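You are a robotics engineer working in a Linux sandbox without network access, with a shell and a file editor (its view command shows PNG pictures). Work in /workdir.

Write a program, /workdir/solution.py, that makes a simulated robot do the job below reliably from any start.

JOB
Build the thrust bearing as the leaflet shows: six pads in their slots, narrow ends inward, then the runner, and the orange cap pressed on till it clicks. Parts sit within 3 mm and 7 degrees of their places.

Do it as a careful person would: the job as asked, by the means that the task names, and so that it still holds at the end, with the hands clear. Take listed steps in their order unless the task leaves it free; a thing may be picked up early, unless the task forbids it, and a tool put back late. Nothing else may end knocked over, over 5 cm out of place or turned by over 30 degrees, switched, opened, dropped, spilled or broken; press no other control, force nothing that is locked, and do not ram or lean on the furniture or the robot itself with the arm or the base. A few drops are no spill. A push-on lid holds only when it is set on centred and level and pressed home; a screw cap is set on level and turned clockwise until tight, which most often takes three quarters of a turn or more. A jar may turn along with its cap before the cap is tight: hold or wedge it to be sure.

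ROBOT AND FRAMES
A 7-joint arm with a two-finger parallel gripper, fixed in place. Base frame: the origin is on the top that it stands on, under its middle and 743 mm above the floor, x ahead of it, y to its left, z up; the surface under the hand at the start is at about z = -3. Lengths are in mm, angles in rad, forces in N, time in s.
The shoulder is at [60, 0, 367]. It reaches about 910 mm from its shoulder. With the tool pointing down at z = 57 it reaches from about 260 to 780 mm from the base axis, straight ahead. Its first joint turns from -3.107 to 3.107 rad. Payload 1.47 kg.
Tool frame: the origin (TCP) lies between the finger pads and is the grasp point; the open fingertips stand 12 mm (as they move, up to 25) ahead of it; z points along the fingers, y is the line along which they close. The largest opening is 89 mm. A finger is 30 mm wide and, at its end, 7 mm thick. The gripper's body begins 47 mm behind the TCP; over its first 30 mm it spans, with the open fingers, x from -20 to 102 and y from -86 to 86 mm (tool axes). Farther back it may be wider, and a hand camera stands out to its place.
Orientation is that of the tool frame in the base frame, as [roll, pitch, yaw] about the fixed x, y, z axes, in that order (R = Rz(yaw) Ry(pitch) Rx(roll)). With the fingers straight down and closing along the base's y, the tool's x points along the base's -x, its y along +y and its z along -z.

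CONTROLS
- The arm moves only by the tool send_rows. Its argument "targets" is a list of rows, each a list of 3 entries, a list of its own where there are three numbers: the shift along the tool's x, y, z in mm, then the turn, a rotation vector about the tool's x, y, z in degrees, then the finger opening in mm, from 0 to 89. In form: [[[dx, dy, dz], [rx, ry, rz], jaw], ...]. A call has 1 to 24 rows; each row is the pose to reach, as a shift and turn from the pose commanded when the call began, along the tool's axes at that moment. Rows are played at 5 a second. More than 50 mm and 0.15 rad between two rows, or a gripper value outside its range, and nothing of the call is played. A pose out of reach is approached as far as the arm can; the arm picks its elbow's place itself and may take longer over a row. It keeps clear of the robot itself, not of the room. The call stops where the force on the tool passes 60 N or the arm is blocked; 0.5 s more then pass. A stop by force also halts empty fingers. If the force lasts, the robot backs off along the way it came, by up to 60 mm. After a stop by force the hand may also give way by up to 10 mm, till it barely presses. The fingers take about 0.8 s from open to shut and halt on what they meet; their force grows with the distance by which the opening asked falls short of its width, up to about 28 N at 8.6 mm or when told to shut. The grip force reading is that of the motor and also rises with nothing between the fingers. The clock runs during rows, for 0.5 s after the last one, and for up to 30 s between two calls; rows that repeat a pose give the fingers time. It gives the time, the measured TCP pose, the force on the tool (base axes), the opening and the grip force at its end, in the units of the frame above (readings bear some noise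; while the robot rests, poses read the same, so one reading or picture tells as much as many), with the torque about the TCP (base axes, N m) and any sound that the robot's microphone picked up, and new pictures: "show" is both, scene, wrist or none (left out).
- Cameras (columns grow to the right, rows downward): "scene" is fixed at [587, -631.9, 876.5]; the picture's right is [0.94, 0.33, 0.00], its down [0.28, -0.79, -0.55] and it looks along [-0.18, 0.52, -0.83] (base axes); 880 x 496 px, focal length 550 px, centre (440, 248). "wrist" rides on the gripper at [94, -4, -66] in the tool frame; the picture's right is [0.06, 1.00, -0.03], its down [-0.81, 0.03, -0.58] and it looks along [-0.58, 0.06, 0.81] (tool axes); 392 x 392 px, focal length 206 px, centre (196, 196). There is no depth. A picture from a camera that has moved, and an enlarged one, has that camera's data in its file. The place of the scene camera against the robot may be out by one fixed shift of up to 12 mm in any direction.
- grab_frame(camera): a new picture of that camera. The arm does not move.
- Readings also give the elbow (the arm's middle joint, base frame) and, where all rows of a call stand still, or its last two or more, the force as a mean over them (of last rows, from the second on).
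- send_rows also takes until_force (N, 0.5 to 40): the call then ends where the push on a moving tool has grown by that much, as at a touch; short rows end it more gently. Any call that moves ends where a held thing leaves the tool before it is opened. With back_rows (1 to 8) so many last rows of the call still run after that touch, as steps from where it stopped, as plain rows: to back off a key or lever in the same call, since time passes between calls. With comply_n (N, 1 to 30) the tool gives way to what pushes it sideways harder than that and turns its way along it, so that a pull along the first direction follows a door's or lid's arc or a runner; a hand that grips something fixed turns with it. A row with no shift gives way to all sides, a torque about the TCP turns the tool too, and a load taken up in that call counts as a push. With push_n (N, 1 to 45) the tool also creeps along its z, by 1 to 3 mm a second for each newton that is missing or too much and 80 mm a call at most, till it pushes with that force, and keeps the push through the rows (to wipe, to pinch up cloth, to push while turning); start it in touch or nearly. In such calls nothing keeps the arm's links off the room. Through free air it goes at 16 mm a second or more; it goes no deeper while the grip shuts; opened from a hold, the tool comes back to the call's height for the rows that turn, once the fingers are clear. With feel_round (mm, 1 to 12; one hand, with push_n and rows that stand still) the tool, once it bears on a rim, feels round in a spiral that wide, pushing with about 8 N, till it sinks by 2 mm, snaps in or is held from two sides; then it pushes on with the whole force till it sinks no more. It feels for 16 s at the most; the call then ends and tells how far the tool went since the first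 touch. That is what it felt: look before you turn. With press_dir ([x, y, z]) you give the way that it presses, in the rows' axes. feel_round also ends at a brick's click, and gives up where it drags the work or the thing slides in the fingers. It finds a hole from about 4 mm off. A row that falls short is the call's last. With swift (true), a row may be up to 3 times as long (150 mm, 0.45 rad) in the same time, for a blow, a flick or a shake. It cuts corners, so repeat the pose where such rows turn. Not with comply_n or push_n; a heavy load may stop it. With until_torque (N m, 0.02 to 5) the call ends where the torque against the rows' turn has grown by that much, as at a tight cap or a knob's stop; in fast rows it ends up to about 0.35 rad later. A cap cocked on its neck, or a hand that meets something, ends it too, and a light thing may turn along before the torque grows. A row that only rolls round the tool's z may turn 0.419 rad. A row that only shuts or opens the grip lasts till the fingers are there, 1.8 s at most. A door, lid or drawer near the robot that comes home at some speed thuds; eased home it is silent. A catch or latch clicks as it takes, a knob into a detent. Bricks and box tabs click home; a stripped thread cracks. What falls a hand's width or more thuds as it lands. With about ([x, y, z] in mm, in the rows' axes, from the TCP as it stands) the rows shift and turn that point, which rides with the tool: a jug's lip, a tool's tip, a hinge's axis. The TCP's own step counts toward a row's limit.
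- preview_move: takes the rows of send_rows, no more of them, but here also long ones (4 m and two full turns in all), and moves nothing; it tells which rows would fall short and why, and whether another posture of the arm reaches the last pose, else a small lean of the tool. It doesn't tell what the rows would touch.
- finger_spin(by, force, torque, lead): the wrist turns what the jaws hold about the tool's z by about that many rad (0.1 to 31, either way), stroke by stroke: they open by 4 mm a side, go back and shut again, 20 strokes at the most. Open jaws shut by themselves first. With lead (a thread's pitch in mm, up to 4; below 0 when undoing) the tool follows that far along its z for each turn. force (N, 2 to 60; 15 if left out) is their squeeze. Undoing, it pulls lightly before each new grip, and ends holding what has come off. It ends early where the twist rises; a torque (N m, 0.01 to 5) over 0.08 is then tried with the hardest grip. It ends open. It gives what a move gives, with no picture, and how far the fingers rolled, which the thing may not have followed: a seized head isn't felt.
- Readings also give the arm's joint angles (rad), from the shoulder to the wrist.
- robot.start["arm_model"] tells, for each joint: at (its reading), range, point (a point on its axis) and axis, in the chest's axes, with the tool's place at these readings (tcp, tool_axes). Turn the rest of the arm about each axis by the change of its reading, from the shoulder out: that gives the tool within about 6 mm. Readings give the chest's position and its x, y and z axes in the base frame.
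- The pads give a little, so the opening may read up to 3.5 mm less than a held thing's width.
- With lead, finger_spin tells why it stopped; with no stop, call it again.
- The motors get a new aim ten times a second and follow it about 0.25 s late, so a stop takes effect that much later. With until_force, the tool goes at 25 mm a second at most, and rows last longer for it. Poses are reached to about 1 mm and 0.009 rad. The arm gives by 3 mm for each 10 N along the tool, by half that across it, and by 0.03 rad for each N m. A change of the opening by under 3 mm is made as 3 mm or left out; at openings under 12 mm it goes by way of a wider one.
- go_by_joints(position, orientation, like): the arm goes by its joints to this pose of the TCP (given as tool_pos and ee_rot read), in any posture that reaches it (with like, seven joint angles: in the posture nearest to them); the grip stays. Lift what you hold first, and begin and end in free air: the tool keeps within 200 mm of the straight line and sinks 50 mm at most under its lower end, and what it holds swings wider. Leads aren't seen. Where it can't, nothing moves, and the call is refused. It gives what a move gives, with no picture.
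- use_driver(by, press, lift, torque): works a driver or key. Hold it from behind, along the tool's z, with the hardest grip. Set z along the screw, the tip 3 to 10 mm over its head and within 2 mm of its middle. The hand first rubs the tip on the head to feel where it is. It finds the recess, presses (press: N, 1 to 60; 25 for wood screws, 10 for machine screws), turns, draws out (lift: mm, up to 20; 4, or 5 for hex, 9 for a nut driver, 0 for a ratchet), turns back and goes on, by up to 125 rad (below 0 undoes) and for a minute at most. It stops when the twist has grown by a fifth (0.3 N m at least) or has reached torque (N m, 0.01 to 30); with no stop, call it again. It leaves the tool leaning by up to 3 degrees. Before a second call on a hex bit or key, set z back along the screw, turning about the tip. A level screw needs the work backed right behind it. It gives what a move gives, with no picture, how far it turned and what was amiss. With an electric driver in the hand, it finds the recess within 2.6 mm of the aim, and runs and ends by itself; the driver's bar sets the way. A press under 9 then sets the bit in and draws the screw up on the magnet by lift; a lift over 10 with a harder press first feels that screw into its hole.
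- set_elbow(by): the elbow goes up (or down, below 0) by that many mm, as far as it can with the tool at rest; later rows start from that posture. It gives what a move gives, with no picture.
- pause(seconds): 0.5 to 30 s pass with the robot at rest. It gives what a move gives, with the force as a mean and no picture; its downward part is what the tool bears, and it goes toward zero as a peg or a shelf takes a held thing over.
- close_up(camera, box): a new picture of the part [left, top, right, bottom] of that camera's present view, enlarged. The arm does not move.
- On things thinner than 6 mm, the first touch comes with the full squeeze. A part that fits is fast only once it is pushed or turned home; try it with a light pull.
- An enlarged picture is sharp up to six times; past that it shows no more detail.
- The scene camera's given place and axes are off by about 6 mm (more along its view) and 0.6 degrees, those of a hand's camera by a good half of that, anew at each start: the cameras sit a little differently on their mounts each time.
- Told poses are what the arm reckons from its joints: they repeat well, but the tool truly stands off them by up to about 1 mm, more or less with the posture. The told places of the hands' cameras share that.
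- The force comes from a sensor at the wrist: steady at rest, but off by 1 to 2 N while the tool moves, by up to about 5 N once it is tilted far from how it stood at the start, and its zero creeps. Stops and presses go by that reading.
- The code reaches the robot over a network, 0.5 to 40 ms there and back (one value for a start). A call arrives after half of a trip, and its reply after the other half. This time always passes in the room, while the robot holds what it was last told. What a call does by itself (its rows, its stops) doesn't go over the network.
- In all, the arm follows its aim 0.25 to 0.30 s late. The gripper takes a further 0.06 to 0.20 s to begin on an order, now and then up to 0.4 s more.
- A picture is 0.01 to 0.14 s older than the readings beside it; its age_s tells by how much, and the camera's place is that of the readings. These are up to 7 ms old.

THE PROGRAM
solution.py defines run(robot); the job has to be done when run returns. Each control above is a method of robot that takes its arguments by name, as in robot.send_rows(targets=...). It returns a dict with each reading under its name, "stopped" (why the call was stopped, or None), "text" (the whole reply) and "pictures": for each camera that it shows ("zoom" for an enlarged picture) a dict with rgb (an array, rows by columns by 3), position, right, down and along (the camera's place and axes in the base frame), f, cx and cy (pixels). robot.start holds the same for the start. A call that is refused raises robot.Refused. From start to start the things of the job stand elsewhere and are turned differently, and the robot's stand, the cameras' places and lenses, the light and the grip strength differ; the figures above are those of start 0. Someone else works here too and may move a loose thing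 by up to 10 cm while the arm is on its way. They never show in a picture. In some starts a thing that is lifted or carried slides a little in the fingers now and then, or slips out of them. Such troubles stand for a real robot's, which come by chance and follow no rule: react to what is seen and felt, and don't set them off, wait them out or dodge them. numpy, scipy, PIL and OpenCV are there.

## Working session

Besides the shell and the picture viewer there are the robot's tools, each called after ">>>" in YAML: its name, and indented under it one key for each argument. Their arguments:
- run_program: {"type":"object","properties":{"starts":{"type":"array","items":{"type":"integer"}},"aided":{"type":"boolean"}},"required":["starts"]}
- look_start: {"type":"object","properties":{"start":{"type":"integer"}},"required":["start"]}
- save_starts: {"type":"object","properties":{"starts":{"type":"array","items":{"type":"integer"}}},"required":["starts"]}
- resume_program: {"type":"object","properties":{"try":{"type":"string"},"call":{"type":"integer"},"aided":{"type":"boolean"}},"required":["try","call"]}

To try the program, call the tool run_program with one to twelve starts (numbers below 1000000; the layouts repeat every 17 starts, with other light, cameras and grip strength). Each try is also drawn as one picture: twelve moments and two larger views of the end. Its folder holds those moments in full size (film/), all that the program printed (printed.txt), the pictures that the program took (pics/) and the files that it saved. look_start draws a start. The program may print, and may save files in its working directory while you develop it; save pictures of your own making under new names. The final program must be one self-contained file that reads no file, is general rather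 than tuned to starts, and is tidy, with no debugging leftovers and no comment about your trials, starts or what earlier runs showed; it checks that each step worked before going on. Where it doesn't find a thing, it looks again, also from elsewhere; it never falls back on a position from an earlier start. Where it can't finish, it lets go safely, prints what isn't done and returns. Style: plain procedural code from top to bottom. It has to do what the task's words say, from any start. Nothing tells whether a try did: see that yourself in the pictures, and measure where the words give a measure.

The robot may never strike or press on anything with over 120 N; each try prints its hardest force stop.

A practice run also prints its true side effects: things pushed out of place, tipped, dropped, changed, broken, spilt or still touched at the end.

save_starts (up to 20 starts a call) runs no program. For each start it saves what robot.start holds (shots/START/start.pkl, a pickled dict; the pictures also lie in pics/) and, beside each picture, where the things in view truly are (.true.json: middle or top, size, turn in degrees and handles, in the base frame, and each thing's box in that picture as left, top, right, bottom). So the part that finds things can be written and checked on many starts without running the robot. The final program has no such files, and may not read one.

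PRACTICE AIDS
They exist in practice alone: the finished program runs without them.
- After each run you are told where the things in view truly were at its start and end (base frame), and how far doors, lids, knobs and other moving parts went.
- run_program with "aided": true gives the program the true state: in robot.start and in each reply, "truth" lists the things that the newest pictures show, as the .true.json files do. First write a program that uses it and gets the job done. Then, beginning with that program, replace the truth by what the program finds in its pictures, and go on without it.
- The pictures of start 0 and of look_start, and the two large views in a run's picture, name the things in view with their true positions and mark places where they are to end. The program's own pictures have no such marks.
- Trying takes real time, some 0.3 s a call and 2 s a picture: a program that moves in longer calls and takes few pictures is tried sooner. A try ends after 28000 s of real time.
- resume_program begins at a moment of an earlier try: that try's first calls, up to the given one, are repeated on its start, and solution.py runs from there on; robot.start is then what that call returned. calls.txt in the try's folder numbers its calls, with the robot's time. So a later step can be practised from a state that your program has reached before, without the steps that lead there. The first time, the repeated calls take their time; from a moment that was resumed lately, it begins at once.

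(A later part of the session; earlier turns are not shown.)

View /workdir/pics/m0.png

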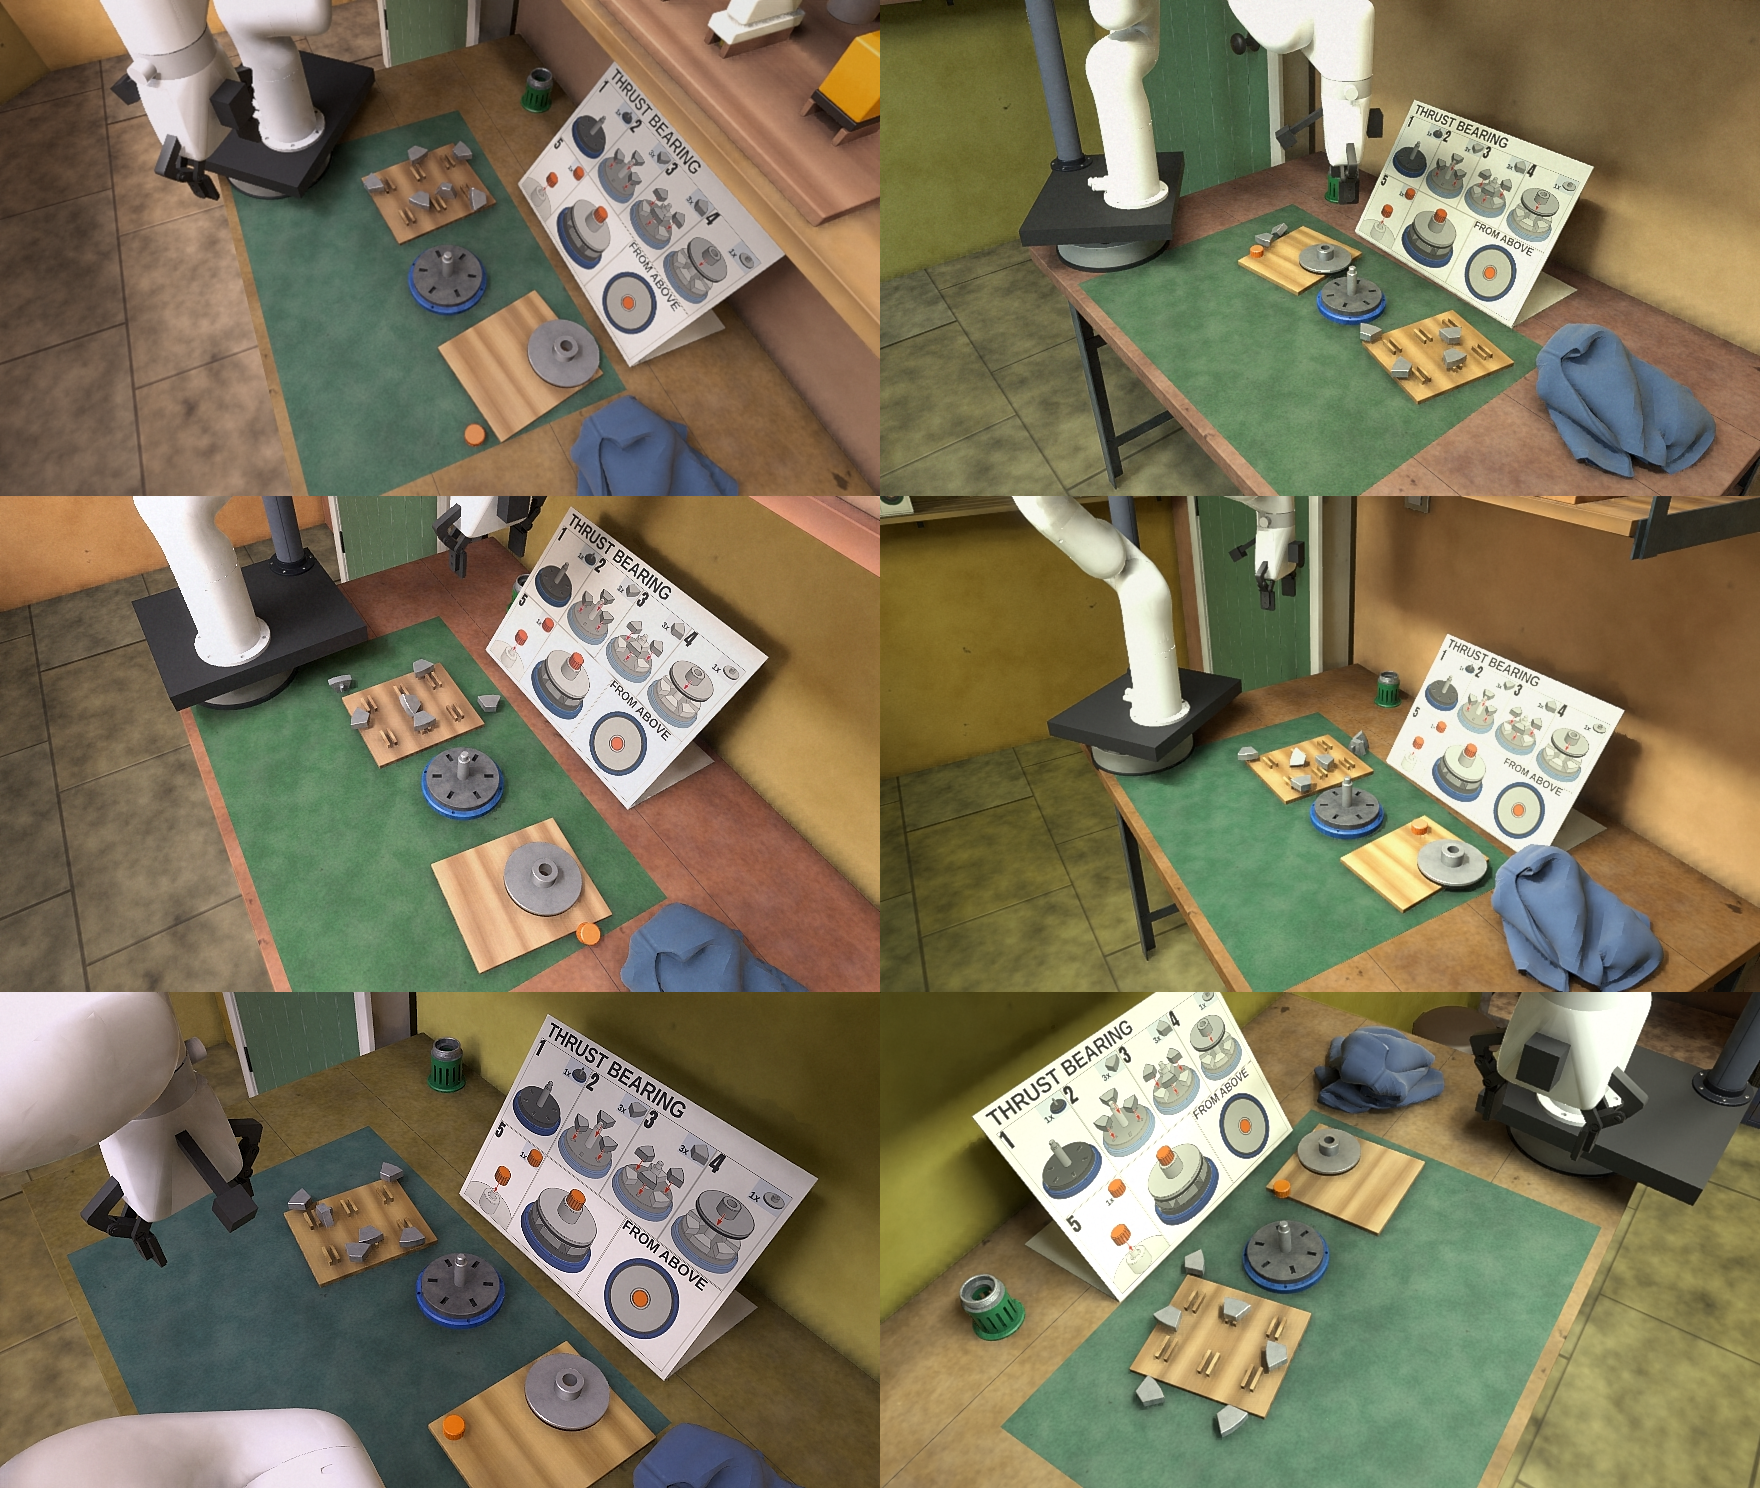

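View /workdir/pics/m1.png

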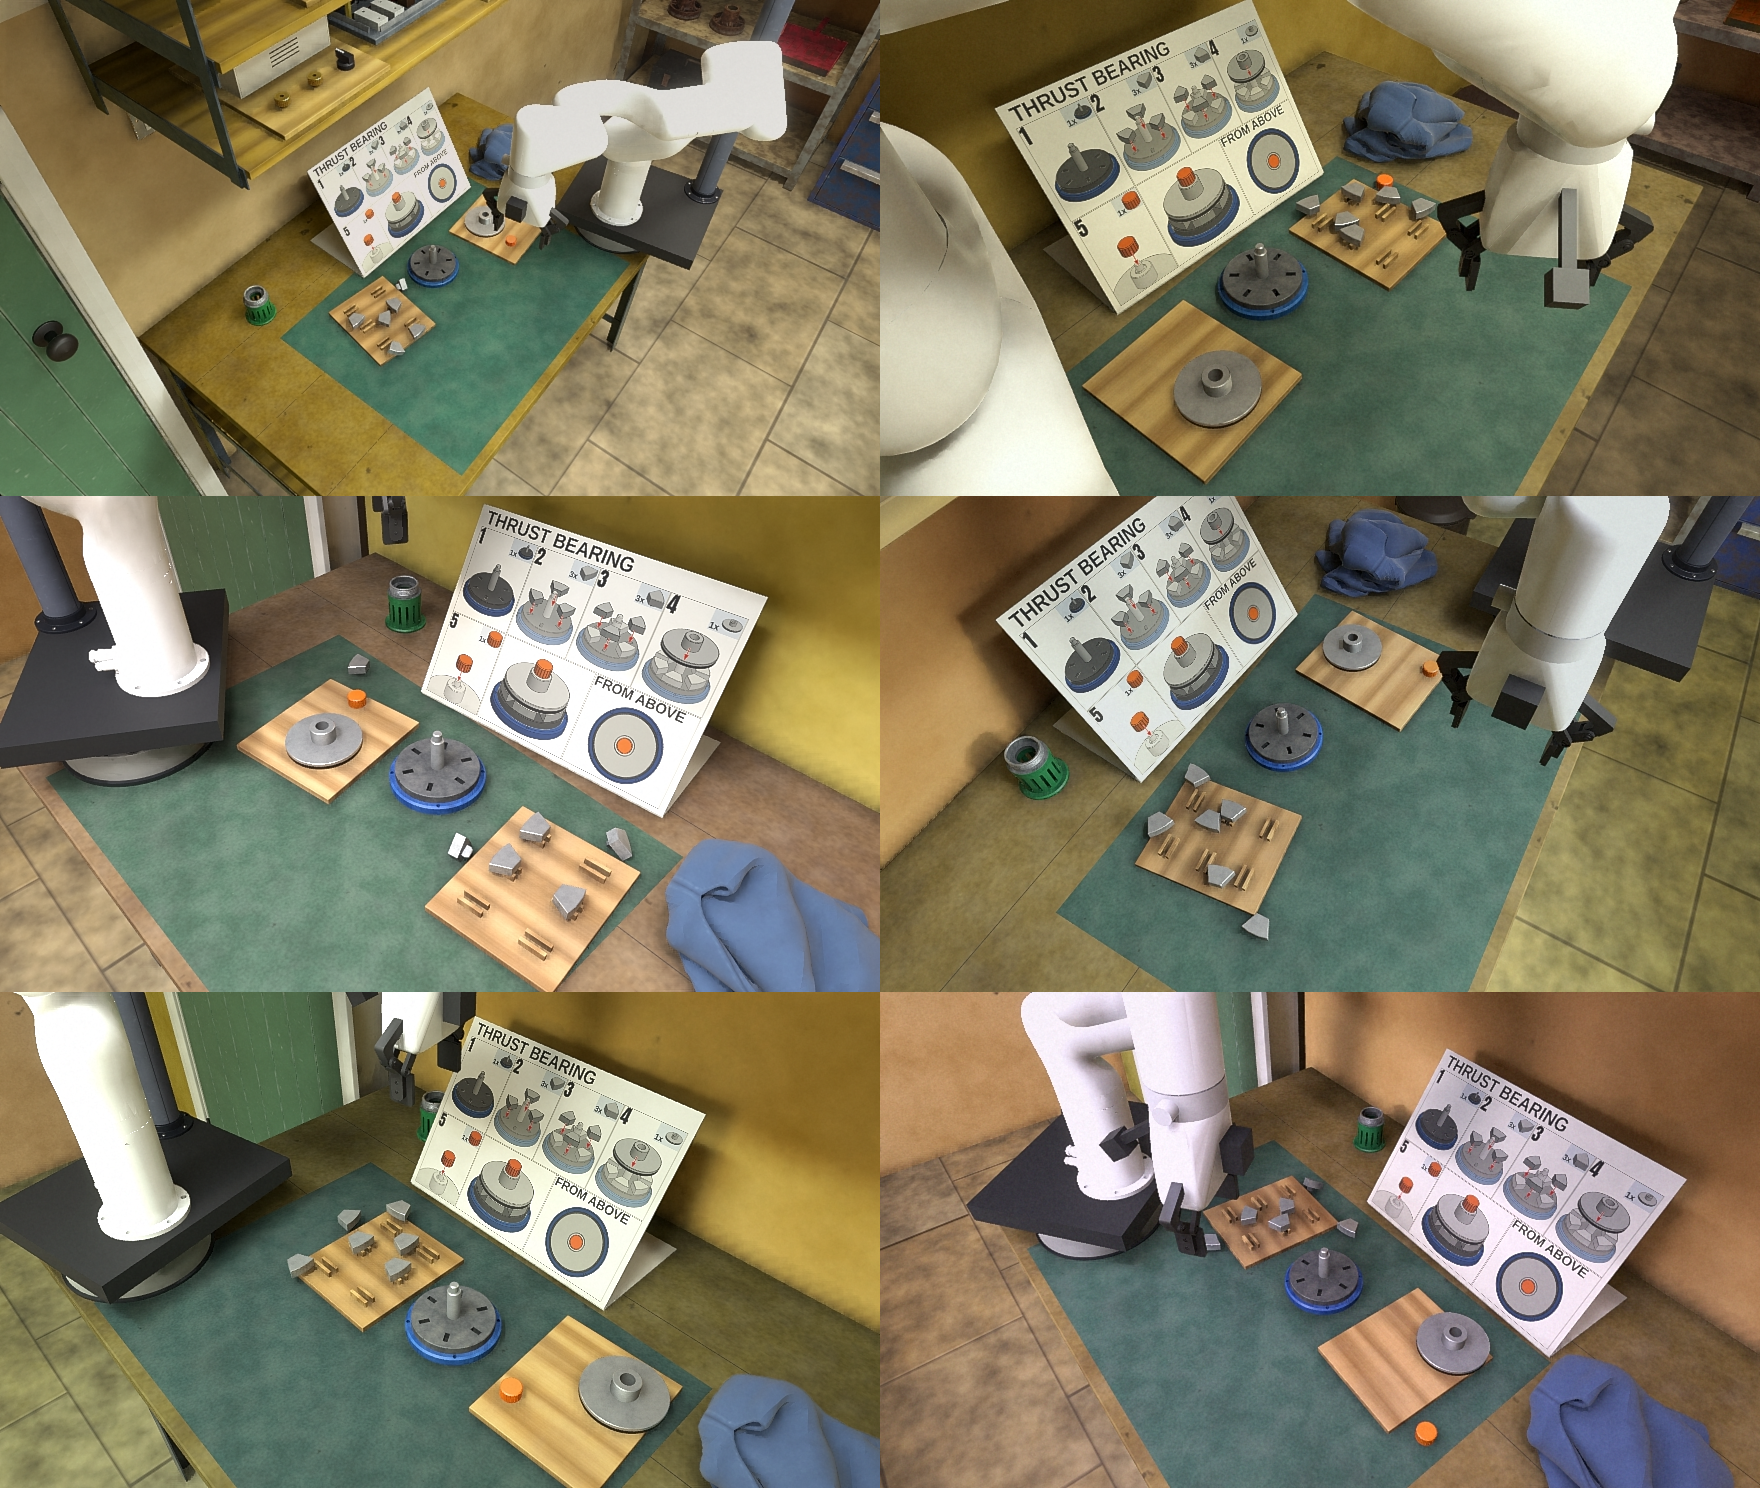

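View /workdir/pics/m2.png

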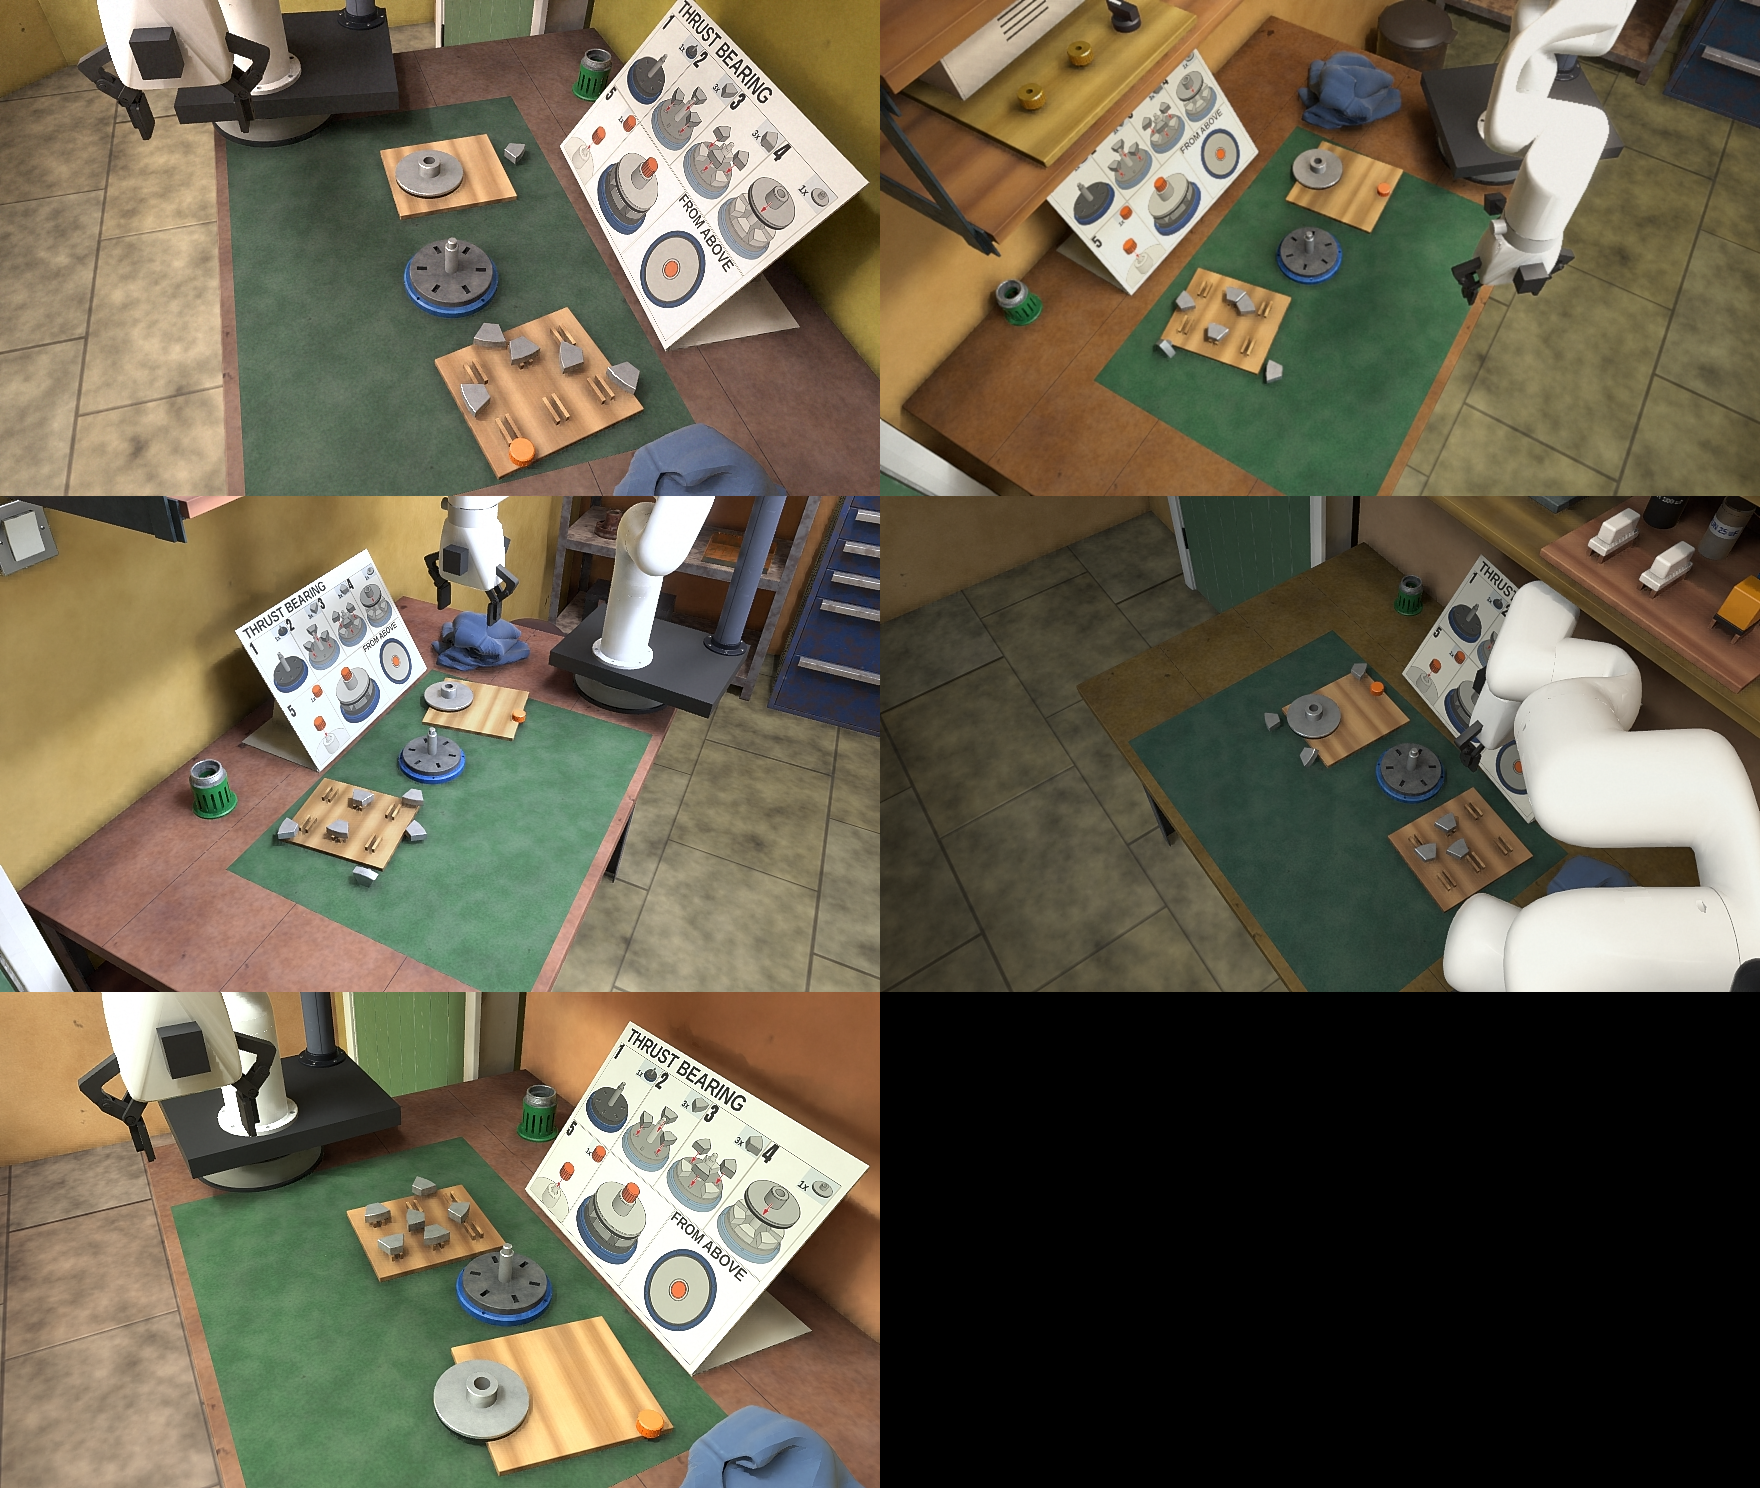

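```bash
cd /workdir; cat shots/15/pics/000_scene.true.json | tail -c 600; echo; cat shots/16/pics/000_scene.true.json; echo;  cat shots/16/pics/000_wrist.true.json; pip list 2>/dev/null; free -g; which gcc g++ cc
```

```text
z": [-9.0, 10.0], "box": [508, 291, 653, 417]}, {"name": "thrust bearing leaflet", "centre": [512.0, -427.0, 123.0], "size": [420.0, 193.0, 265.0], "yaw": 177.0, "tilt": 0, "foot_top_z": [-9.0, 256.0], "box": [522, 58, 763, 328]}, {"name": "blue work shorts", "centre": [100.0, -292.0, 25.0], "corners": [[160.0, -200.0, 41.0], [-25.0, -255.0, -8.0], [42.0, -416.0, 2.0], [208.0, -339.0, -8.0]], "top_z": 114.0, "own_corners": [[108.0, -243.0, -8.0], [-10.0, -257.0, -8.0], [-15.0, -366.0, -5.0], [135.0, -382.0, -7.0]], "lies_open": 0.18, "neck": [26.0, -318.0, -8.0], "box": [667, 359, 758, 400]}]}
{"time_s": 0.0, "things": [{"name": "pad carrier", "centre": [503.0, 192.0, 38.0], "size": [130.0, 130.0, 86.0], "yaw": -13.0, "tilt": 0, "foot_top_z": [-5.0, 81.0], "box": [456, 251, 552, 334]}, {"name": "thrust pad", "centre": [284.0, 100.0, 17.0], "size": [27.0, 40.0, 23.0], "yaw": -6.0, "tilt": 0, "foot_top_z": [6.0, 29.0], "box": [365, 211, 391, 231]}, {"name": "thrust pad", "centre": [329.0, 146.0, 16.0], "size": [27.0, 40.0, 23.0], "yaw": -116.0, "tilt": 0, "foot_top_z": [5.0, 28.0], "box": [407, 217, 425, 240]}, {"name": "thrust pad", "centre": [257.0, 194.0, 16.0], "size": [27.0, 40.0, 23.0], "yaw": 114.0, "tilt": 0, "foot_top_z": [5.0, 28.0], "box": [412, 184, 436, 205]}, {"name": "thrust pad", "centre": [366.0, 91.0, 17.0], "size": [27.0, 40.0, 23.0], "yaw": 174.0, "tilt": 0, "foot_top_z": [6.0, 29.0], "box": [377, 241, 404, 263]}, {"name": "thrust pad", "centre": [373.0, 154.0, 17.0], "size": [27.0, 40.0, 23.0], "yaw": -6.0, "tilt": 0, "foot_top_z":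 [6.0, 29.0], "box": [424, 232, 450, 253]}, {"name": "thrust pad", "centre": [340.0, 213.0, 16.0], "size": [27.0, 40.0, 23.0], "yaw": 40.0, "tilt": 0, "foot_top_z": [5.0, 28.0], "box": [448, 210, 470, 232]}, {"name": "carbon runner", "centre": [652.0, 66.0, 22.0], "size": [108.0, 108.0, 32.0], "yaw": 172.0, "tilt": 0, "foot_top_z": [6.0, 38.0], "box": [434, 368, 529, 450]}, {"name": "orange keeper cap", "centre": [770.0, 212.0, 14.0], "size": [28.0, 28.0, 16.0], "yaw": -94.0, "tilt": 0, "foot_top_z": [6.0, 22.0], "box": [636, 417, 664, 446]}, {"name": "pad board", "centre": [332.0, 158.0, 5.0], "size": [167.0, 197.0, 20.0], "yaw": -6.0, "tilt": 0, "foot_top_z": [-5.0, 15.0], "box": [347, 193, 506, 290]}]}
{"time_s": 0.0, "things": [{"name": "pad carrier", "centre": [503.0, 192.0, 38.0], "size": [130.0, 130.0, 86.0], "yaw": -13.0, "tilt": 0, "foot_top_z": [-5.0, 81.0], "box": [308, 116, 377, 177]}, {"name": "thrust pad", "centre": [284.0, 100.0, 17.0], "size": [27.0, 40.0, 23.0], "yaw": -6.0, "tilt": 0, "foot_top_z": [6.0, 29.0], "box": [326, 0, 360, 20]}, {"name": "thrust pad", "centre": [329.0, 146.0, 16.0], "size": [27.0, 40.0, 23.0], "yaw": -116.0, "tilt": 0, "foot_top_z": [5.0, 28.0], "box": [345, 24, 377, 56]}, {"name": "thrust pad", "centre": [257.0, 194.0, 16.0], "size": [27.0, 40.0, 23.0], "yaw": 114.0, "tilt": 0, "foot_top_z": [5.0, 28.0]}, {"name": "thrust pad", "centre": [366.0, 91.0, 17.0], "size": [27.0, 40.0, 23.0], "yaw": 174.0, "tilt": 0, "foot_top_z": [6.0, 29.0], "box": [309, 65, 338, 86]}, {"name": "thrust pad", "centre": [373.0, 154.0, 17.0], "size": [27.0, 40.0, 23.0], "yaw": -6.0, "tilt": 0, "foot_top_z": [6.0, 29.0], "box": [339, 68, 369, 88]}, {"name": "thrust pad", "centre": [340.0, 213.0, 16.0], "size": [27.0, 40.0, 23.0], "yaw": 40.0, "tilt": 0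, "foot_top_z": [5.0, 28.0], "box": [385, 48, 392, 69]}, {"name": "carbon runner", "centre": [652.0, 66.0, 22.0], "size": [108.0, 108.0, 32.0], "yaw": 172.0, "tilt": 0, "foot_top_z": [6.0, 38.0], "box": [249, 191, 294, 227]}, {"name": "orange keeper cap", "centre": [770.0, 212.0, 14.0], "size": [28.0, 28.0, 16.0], "yaw": -94.0, "tilt": 0, "foot_top_z": [6.0, 22.0], "box": [308, 235, 320, 245]}, {"name": "pad board", "centre": [332.0, 158.0, 5.0], "size": [167.0, 197.0, 20.0], "yaw": -6.0, "tilt": 0, "foot_top_z": [-5.0, 15.0], "box": [285, 0, 392, 108]}]}               total        used        free      shared  buff/cache   available
Mem:               3           0           3           0           0           3
Swap:              0           0           0which: no gcc in (/usr/local/sbin:/usr/local/bin:/usr/sbin:/usr/bin:/sbin:/bin)
which: no g++ in (/usr/local/sbin:/usr/local/bin:/usr/sbin:/usr/bin:/sbin:/bin)
which: no cc in (/usr/local/sbin:/usr/local/bin:/usr/sbin:/usr/bin:/sbin:/bin)
```

```bash
mkdir -p /workdir/dev; cd /workdir; cat > solution.py <<'EOF'
import numpy as np, pickle
from PIL import Image
from scipy.spatial.transform import Rotation as Rot

def proj(p,P):
    d=np.asarray(P,float)-p['position']
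    return np.array([p['cx']+p['f']*(d@p['right'])/(d@p['along']),p['cy']+p['f']*(d@p['down'])/(d@p['along'])])

def run(robot):
    s=robot.start
    print(s['truth'])
    print([a for a in dir(robot)])
    sc=s['pictures']['scene']
    r=robot.close_up(camera='scene',box=[415,0,775,330])
    print(r['text']); print({k:(v if k!='rgb' else v.shape) for k,v in r['pictures']['zoom'].items()})
    tr=s['truth']
    if isinstance(tr,dict): tr=tr.get('things',tr)
    for t in tr:
        if t['name'] in('thrust pad','orange keeper cap','pad carrier','carbon runner'):
            c=proj(sc,t['centre']); h=30 if t['size'][0]<60 else 60
            r=robot.close_up(camera='scene',box=[int(c[0]-h),int(c[1]-h),int(c[0]+h),int(c[1]+h)])
            print(t,{k:(v if k!='rgb' else v.shape) for k,v in r['pictures']['zoom'].items()}, r.get('clock'))
EOF
```

```text
(no output)
```

>>> run_program:
  starts: [8]
  aided: true

```text
start 8: the program ran to its end; ended at 0 s after 10 calls; force stops 0; side effects: none; picture: runs/002_start8/film.png
truly, at the start (base frame, mm): pad carrier middle [417.0, -188.0, 37.0], turned 125.0 degrees; thrust pad middle [613.0, -352.0, 5.0], turned -11.0 degrees; thrust pad middle [520.0, -430.0, 16.0], turned -51.0 degrees; thrust pad middle [340.0, 85.0, 5.0], turned 151.0 degrees; thrust pad middle [516.0, -322.0, 16.0], turned 129.0 degrees; thrust pad middle [466.0, -364.0, 16.0], turned 129.0 degrees; thrust pad middle [421.0, -327.0, 8.0], turned 44.0 degrees; carbon runner middle [268.0, -90.0, 21.0], turned 33.0 degrees; orange keeper cap middle [325.0, -7.0, 12.0], turned 77.0 degrees; runner board middle [277.0, -70.0, -1.0], turned 132.0 degrees; thrust bearing leaflet middle [636.0, -94.0, 126.0], turned -51.0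 degrees; valve strainer middle [440.0, 224.0, 34.0], turned -14.0 degrees
truly, at the end (base frame, mm): pad carrier middle [417.0, -188.0, 37.0], turned 125.0 degrees; thrust pad middle [613.0, -352.0, 5.0], turned -11.0 degrees; thrust pad middle [520.0, -430.0, 16.0], turned -51.0 degrees; thrust pad middle [340.0, 85.0, 5.0], turned 151.0 degrees; thrust pad middle [516.0, -322.0, 16.0], turned 129.0 degrees; thrust pad middle [466.0, -364.0, 16.0], turned 129.0 degrees; thrust pad middle [421.0, -327.0, 8.0], turned 44.0 degrees; carbon runner middle [268.0, -90.0, 21.0], turned 33.0 degrees; orange keeper cap middle [325.0, -7.0, 12.0], turned 77.0 degrees; runner board middle [277.0, -70.0, -1.0], turned 132.0 degrees; thrust bearing leaflet middle [636.0, -94.0, 126.0], turned -51.0 degrees; valve strainer middle [440.0, 224.0, 34.0], turned -14.0 degrees
259, -0.6704]), 'f': 5632.7, 'cx': -502.4, 'cy': -1099.5, 'age_s': 0.069, 'rgb': (496, 880, 3)} None
{'name': 'thrust pad', 'centre': [340.0, 85.0, 5.0], 'size': [28.0, 42.0, 23.0], 'yaw': 151.0, 'tilt': 0, 'foot_top_z': [-7.0, 17.0]} {'position': array([ 295.2, -851.2,  685.3]), 'right': array([ 0.9783, -0.2073,  0.    ]), 'down': array([-0.139 , -0.6558, -0.742 ]), 'along': array([ 0.1538,  0.7259, -0.6704]), 'f': 5632.7, 'cx': 1184.0, 'cy': 818.4, 'age_s': 0.079, 'rgb': (496, 880, 3)} None
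{'name': 'thrust pad', 'centre': [516.0, -322.0, 16.0], 'size': [28.0, 42.0, 23.0], 'yaw': 129.0, 'tilt': 0, 'foot_top_z': [4.0, 28.0]} {'position': array([ 295.2, -851.2,  685.3]), 'right': array([ 0.9783, -0.2073,  0.    ]), 'down': array([-0.139 , -0.6558, -0.742 ]), 'along': array([ 0.1538,  0.7259, -0.6704]), 'f': 5632.7, 'cx': -246.1, 'cy': -520.8, 'age_s': 0.109, 'rgb': (496, 880, 3)} None
{'name': 'thrust pad', 'centre': [466.0, -364.0, 16.0], 'size': [28.0, 42.0, 23.0], 'yaw': 129.0, 'tilt': 0, 'foot_top_z': [4.0, 28.0]} {'position': array([ 295.2, -851.2,  685.3]), 'right': array([ 0.9783, -0.2073,  0.    ]), 'down': array([-0.139 , -0.6558, -0.742 ]), 'along': array([ 0.1538,  0.7259, -0.6704]), 'f': 5632.7, 'cx': -6.4, 'cy': -793.6, 'age_s': 0.062, 'rgb': (496, 880, 3)} None
{'name': 'thrust pad', 'centre': [421.0, -327.0, 8.0], 'size': [28.0, 42.0, 23.0], 'yaw': 44.0, 'tilt': 90, 'foot_top_z': [-17.0, 32.0]} {'position': array([ 295.2, -851.2,  685.3]), 'right': array([ 0.9783, -0.2073,  0.    ]), 'down': array([-0.139 , -0.6558, -0.742 ]), 'along': array([ 0.1538,  0.7259, -0.6704]), 'f': 5632.7, 'cx': 349.1, 'cy': -677.9, 'age_s': 0.082, 'rgb': (496, 880, 3)} None
{'name': 'carbon runner', 'centre': [268.0, -90.0, 21.0], 'size': [112.0, 112.0, 33.0], 'yaw': 33.0, 'tilt': 0, 'foot_top_z': [4.0, 37.0]} {'position': array([ 295.2, -851.2,  685.3]), 'right': array([ 0.9783, -0.2073,  0.    ]), 'down': array([-0.139 , -0.6558, -0.742 ]), 'along': array([ 0.1538,  0.7259, -0.6704]), 'f': 2816.3, 'cx': 964.9, 'cy': 256.3, 'age_s': 0.102, 'rgb': (496, 880, 3)} None
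{'name': 'orange keeper cap', 'centre': [325.0, -7.0, 12.0], 'size': [28.0, 28.0, 16.0], 'yaw': 77.0, 'tilt': 0, 'foot_top_z': [4.0, 20.0]} {'position': array([ 295.2, -851.2,  685.3]), 'right': array([ 0.9783, -0.2073,  0.    ]), 'down': array([-0.139 , -0.6558, -0.742 ]), 'along': array([ 0.1538,  0.7259, -0.6704]), 'f': 5632.7, 'cx': 1208.8, 'cy': 562.1, 'age_s': 0.122, 'rgb': (496, 880, 3)} None
```

```bash
cd /workdir; ls -R runs; head -c 5000 runs/002_start8/printed.txt | tail -c 3200; cat runs/002_start8/calls.txt
cat > dev/mont.py <<'EOF'
import sys
from PIL import Image, ImageDraw
def mont(files,out,cols,w,crop=None):
    ims=[Image.open(f).convert('RGB') if isinstance(f,str) else f for f in files]
    if crop: ims=[i.crop(crop) for i in ims]
    ims=[i.resize((w,int(i.height*w/i.width)),Image.LANCZOS) for i in ims]
    h=max(i.height for i in ims)
    M=Image.new('RGB',(cols*w,((len(ims)+cols-1)//cols)*h))
    for k,i in enumerate(ims):
        M.paste(i,((k%cols)*w,(k//cols)*h))
        if isinstance(files[k],str): ImageDraw.Draw(M).text(((k%cols)*w+3,(k//cols)*h+3),files[k].split('/')[-1],fill=(255,255,0))
    M.save(out)
if __name__=='__main__':
    mont(sys.argv[4:],sys.argv[1],int(sys.argv[2]),int(sys.argv[3]))
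EOF
python3 dev/mont.py pics/a.png 3 560 $(ls runs/002_start8/pics/*zoom*.png | tail -9)
```

```text
runs:
002_start8

runs/002_start8:
calls.txt
film
film.png
pics
printed.txt
solution.py

runs/002_start8/film:
00_0s.png
01_0s.png
02_0s.png
03_0s.png
04_0s.png
05_0s.png
06_0s.png
07_0s.png
08_0s.png
09_0s.png
10_0s.png
11_0s.png

runs/002_start8/pics:
000_scene.json
000_scene.png
000_wrist.json
000_wrist.png
001_zoom.json
001_zoom.png
002_zoom.json
002_zoom.png
003_zoom.json
003_zoom.png
004_zoom.json
004_zoom.png
005_zoom.json
005_zoom.png
006_zoom.json
006_zoom.png
007_zoom.json
007_zoom.png
008_zoom.json
008_zoom.png
009_zoom.json
009_zoom.png
010_zoom.json
010_zoom.png
tlineno__', '__format__', '__ge__', '__getattr__', '__getattribute__', '__getstate__', '__gt__', '__hash__', '__init__', '__init_subclass__', '__le__', '__lt__', '__module__', '__ne__', '__new__', '__reduce__', '__reduce_ex__', '__repr__', '__setattr__', '__sizeof__', '__static_attributes__', '__str__', '__subclasshook__', '__weakref__', '_answer', '_n', 'start']
1.50 times; it has an f, cx and cy of its own
{'position': array([ 295.2, -851.2,  685.3]), 'right': array([ 0.9783, -0.2073,  0.    ]), 'down': array([-0.139 , -0.6558, -0.742 ]), 'along': array([ 0.1538,  0.7259, -0.6704]), 'f': 1024.1, 'cx': 218.7, 'cy': 372.8, 'age_s': 0.066, 'rgb': (496, 880, 3)}
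{'name': 'pad carrier', 'centre': [417.0, -188.0, 37.0], 'size': [134.0, 134.0, 88.0], 'yaw': 125.0, 'tilt': 0, 'foot_top_z': [-7.0, 81.0]} {'position': array([ 295.2, -851.2,  685.3]), 'right': array([ 0.9783, -0.2073,  0.    ]), 'down': array([-0.139 , -0.6558, -0.742 ]), 'along': array([ 0.1538,  0.7259, -0.6704]), 'f': 2816.3, 'cx': 497.9, 'cy': 161.2, 'age_s': 0.086, 'rgb': (496, 880, 3)} None
{'name': 'thrust pad', 'centre': [613.0, -352.0, 5.0], 'size': [28.0, 42.0, 23.0], 'yaw': -11.0, 'tilt': 46, 'foot_top_z': [-13.0, 23.0]} {'position': array([ 295.2, -851.2,  685.3]), 'right': array([ 0.9783, -0.2073,  0.    ]), 'down': array([-0.139 , -0.6558, -0.742 ]), 'along': array([ 0.1538,  0.7259, -0.6704]), 'f': 5632.7, 'cx': -899.2, 'cy': -611.7, 'age_s': 0.106, 'rgb': (496, 880, 3)} None
{'name': 'thrust pad', 'centre': [520.0, -430.0, 16.0], 'size': [28.0, 42.0, 23.0], 'yaw': -51.0, 'tilt': 0, 'foot_top_z': [4.0, 28.0]} {'position': array([ 295.2, -851.2,  685.3]), 'right': array([ 0.9783, -0.2073,  0.    ]), 'down': array([-0.139 , -0.6558, -0.742 ]), 'along': array([ 0.1538,  0.7259, -0.6704]), 'f': 5632.7, 'cx': -502.4, 'cy': -1099.5, 'age_s': 0.069, 'rgb': (496, 880, 3)} None
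{'name': 'thrust pad', 'centre': [340.0, 85.0, 5.0], 'size': [28.0, 42.0, 23.0], 'yaw': 151.0, 'tilt': 0, 'foot_top_z': [-7.0, 17.0]} {'position': array([ 295.2, -851.2,  685.3]), 'right': array([ 0.9783, -0.2073,  0.    ]), 'down': array([-0.139 , -0.6558, -0.742 ]), 'along': array([ 0.1538,  0.7259, -0.6704]), 'f': 5632.7, 'cx': 1184.0, 'cy': 818.4, 'age_s': 0.079, 'rgb': (496, 880, 3)} None
{'name': 'thrust pad', 'centre': [516.0, -322.0, 16.0], 'size': [28.0, 42.0, 23.0], 'yaw': 129.0, 'tilt': 0, 'foot_top_z': [4.0, 28.0]} {'position': array([ 295.2, -851.2,  685.3]), 'right': array([ 0.9783, -0.2073,  0.    ]), 'down': array([-0.139 , -0.6558, -0.742 ]), 'along': array([ 0.1538,  0.7259, -0.6704]), 'f': 5632.7, 'cx': -246.1, 'cy': -520.8, 'age_s': 0.109, 'rgb': (496, 880, 3)} None
{'name': 'thrust pad', 'centre': [466.0, -364.0, 16.0], 'size': [28.0, 42.0, 23.0], 'yaw': 129.0, 'tilt': 0, 'foot_top_z': [4.0, 28.0]} {'position': array([ 295.2, -851.2,  685.3]), 'right': array([ 0.9783, -0.2073,  0.    ]), 'down': array([-0.139 , -0.6558, -0.742 ]), 'along': array([ 0.1538,  0.7259, -0.6704]), 'f': 5632.7, 'cx': -6.4, 'cy': -793.6, 'age_s': 0.062, 'rgb': (496, 880, 3)} None
{'name': 'thrust pad', 'centre': [421.0, -327.0, 8.0], 'size': [28.0, 42.0, 23.0], 'yaw': 44.0, 'tilt': 90, 'foot_top_z': [-17.0, 31 0.0 s close_up
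2 0.1 s close_up
3 0.1 s close_up
4 0.1 s close_up
5 0.1 s close_up
6 0.1 s close_up
7 0.2 s close_up
8 0.2 s close_up
9 0.2 s close_up
10 0.2 s close_up
```

View /workdir/pics/a.png

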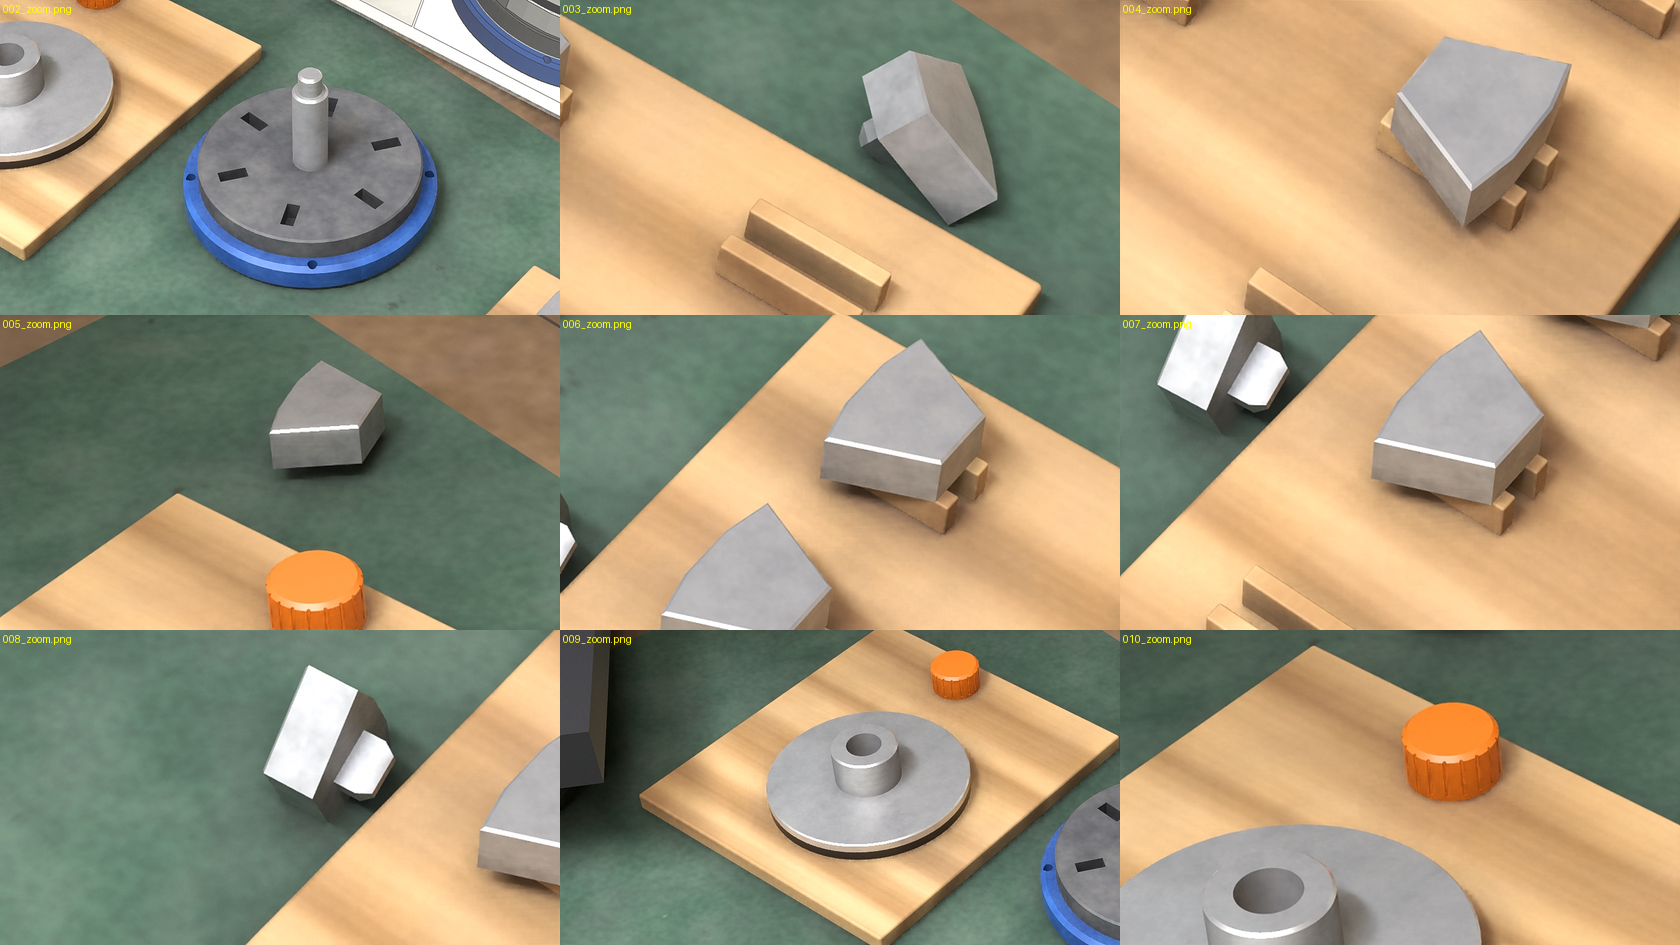

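```bash
cd /workdir; python3 -c "
from PIL import Image
Image.open('runs/002_start8/pics/001_zoom.png').crop((170,0,730,496)).resize((1120,992),Image.LANCZOS).save('pics/a.png')"
```

```text
(no output)
```

View /workdir/pics/a.png

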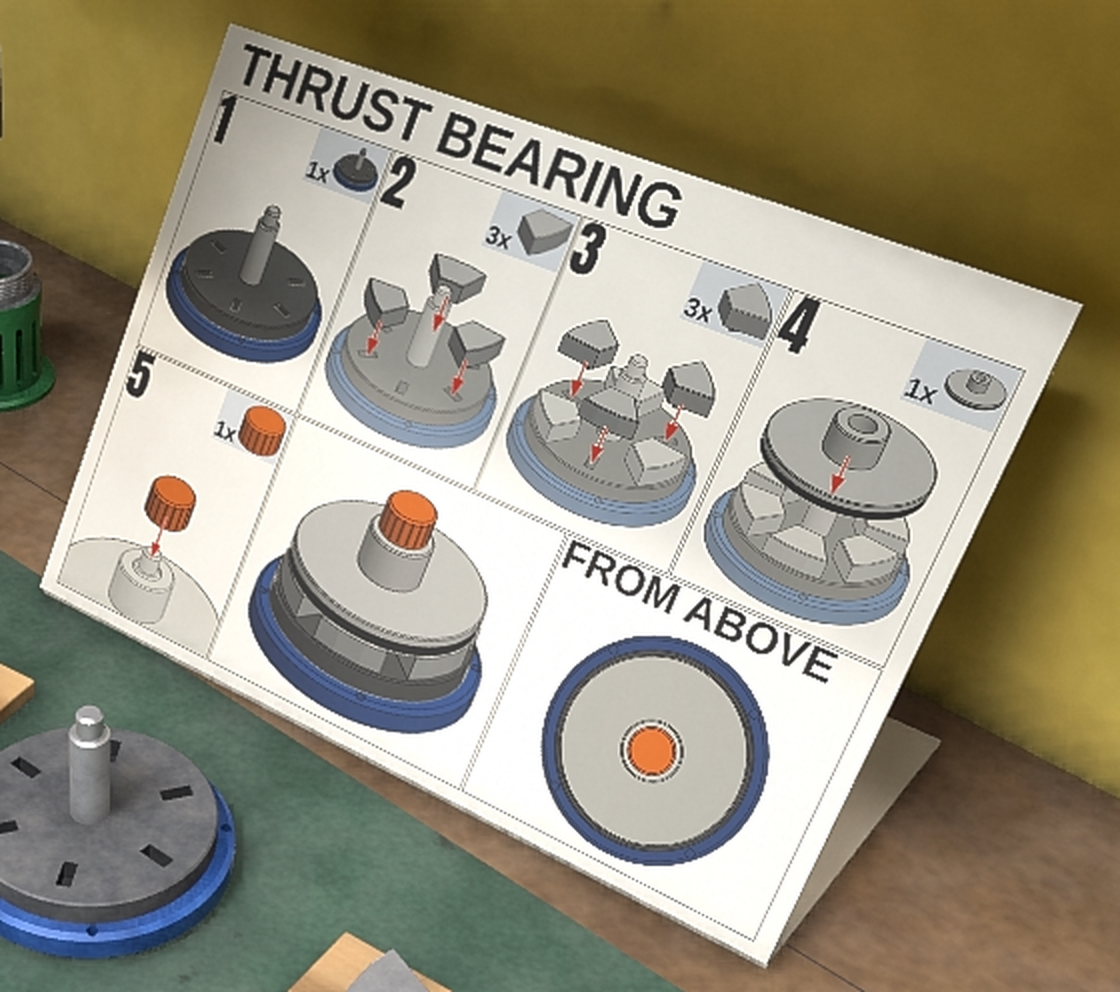

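>>> save_starts:
  starts: [17,18,19,20,21,22,23,24,25,26,27,28,29,30,31,32,33,34,35,36]

```text
shots/17: start.pkl, pics/000_scene.true.json, pics/000_wrist.true.json
shots/18: start.pkl, pics/000_scene.true.json, pics/000_wrist.true.json
shots/19: start.pkl, pics/000_scene.true.json, pics/000_wrist.true.json
shots/20: start.pkl, pics/000_scene.true.json, pics/000_wrist.true.json
shots/21: start.pkl, pics/000_scene.true.json, pics/000_wrist.true.json
shots/22: start.pkl, pics/000_scene.true.json, pics/000_wrist.true.json
shots/23: start.pkl, pics/000_scene.true.json, pics/000_wrist.true.json
shots/24: start.pkl, pics/000_scene.true.json, pics/000_wrist.true.json
shots/25: start.pkl, pics/000_scene.true.json, pics/000_wrist.true.json
shots/26: start.pkl, pics/000_scene.true.json, pics/000_wrist.true.json
shots/27: start.pkl, pics/000_scene.true.json, pics/000_wrist.true.json
shots/28: start.pkl, pics/000_scene.true.json, pics/000_wrist.true.json
shots/29: start.pkl, pics/000_scene.true.json, pics/000_wrist.true.json
shots/30: start.pkl, pics/000_scene.true.json, pics/000_wrist.true.json
shots/31: start.pkl, pics/000_scene.true.json, pics/000_wrist.true.json
shots/32: start.pkl, pics/000_scene.true.json, pics/000_wrist.true.json
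shots/33: start.pkl, pics/000_scene.true.json, pics/000_wrist.true.json
shots/34: start.pkl, pics/000_scene.true.json, pics/000_wrist.true.json
shots/35: start.pkl, pics/000_scene.true.json, pics/000_wrist.true.json
shots/36: start.pkl, pics/000_scene.true.json, pics/000_wrist.true.json
```

>>> save_starts:
  starts: [37,38,39,40,41,42,43,44,45,46,47,48,49,50,51,52,53,54,55,56]

```text
shots/37: start.pkl, pics/000_scene.true.json, pics/000_wrist.true.json
shots/38: start.pkl, pics/000_scene.true.json, pics/000_wrist.true.json
shots/39: start.pkl, pics/000_scene.true.json, pics/000_wrist.true.json
shots/40: start.pkl, pics/000_scene.true.json, pics/000_wrist.true.json
shots/41: start.pkl, pics/000_scene.true.json, pics/000_wrist.true.json
shots/42: start.pkl, pics/000_scene.true.json, pics/000_wrist.true.json
shots/43: start.pkl, pics/000_scene.true.json, pics/000_wrist.true.json
shots/44: start.pkl, pics/000_scene.true.json, pics/000_wrist.true.json
shots/45: start.pkl, pics/000_scene.true.json, pics/000_wrist.true.json
shots/46: start.pkl, pics/000_scene.true.json, pics/000_wrist.true.json
shots/47: start.pkl, pics/000_scene.true.json, pics/000_wrist.true.json
shots/48: start.pkl, pics/000_scene.true.json, pics/000_wrist.true.json
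shots/49: start.pkl, pics/000_scene.true.json, pics/000_wrist.true.json
shots/50: start.pkl, pics/000_scene.true.json, pics/000_wrist.true.json
shots/51: start.pkl, pics/000_scene.true.json, pics/000_wrist.true.json
shots/52: start.pkl, pics/000_scene.true.json, pics/000_wrist.true.json
shots/53: start.pkl, pics/000_scene.true.json, pics/000_wrist.true.json
shots/54: start.pkl, pics/000_scene.true.json, pics/000_wrist.true.json
shots/55: start.pkl, pics/000_scene.true.json, pics/000_wrist.true.json
shots/56: start.pkl, pics/000_scene.true.json, pics/000_wrist.true.json
```

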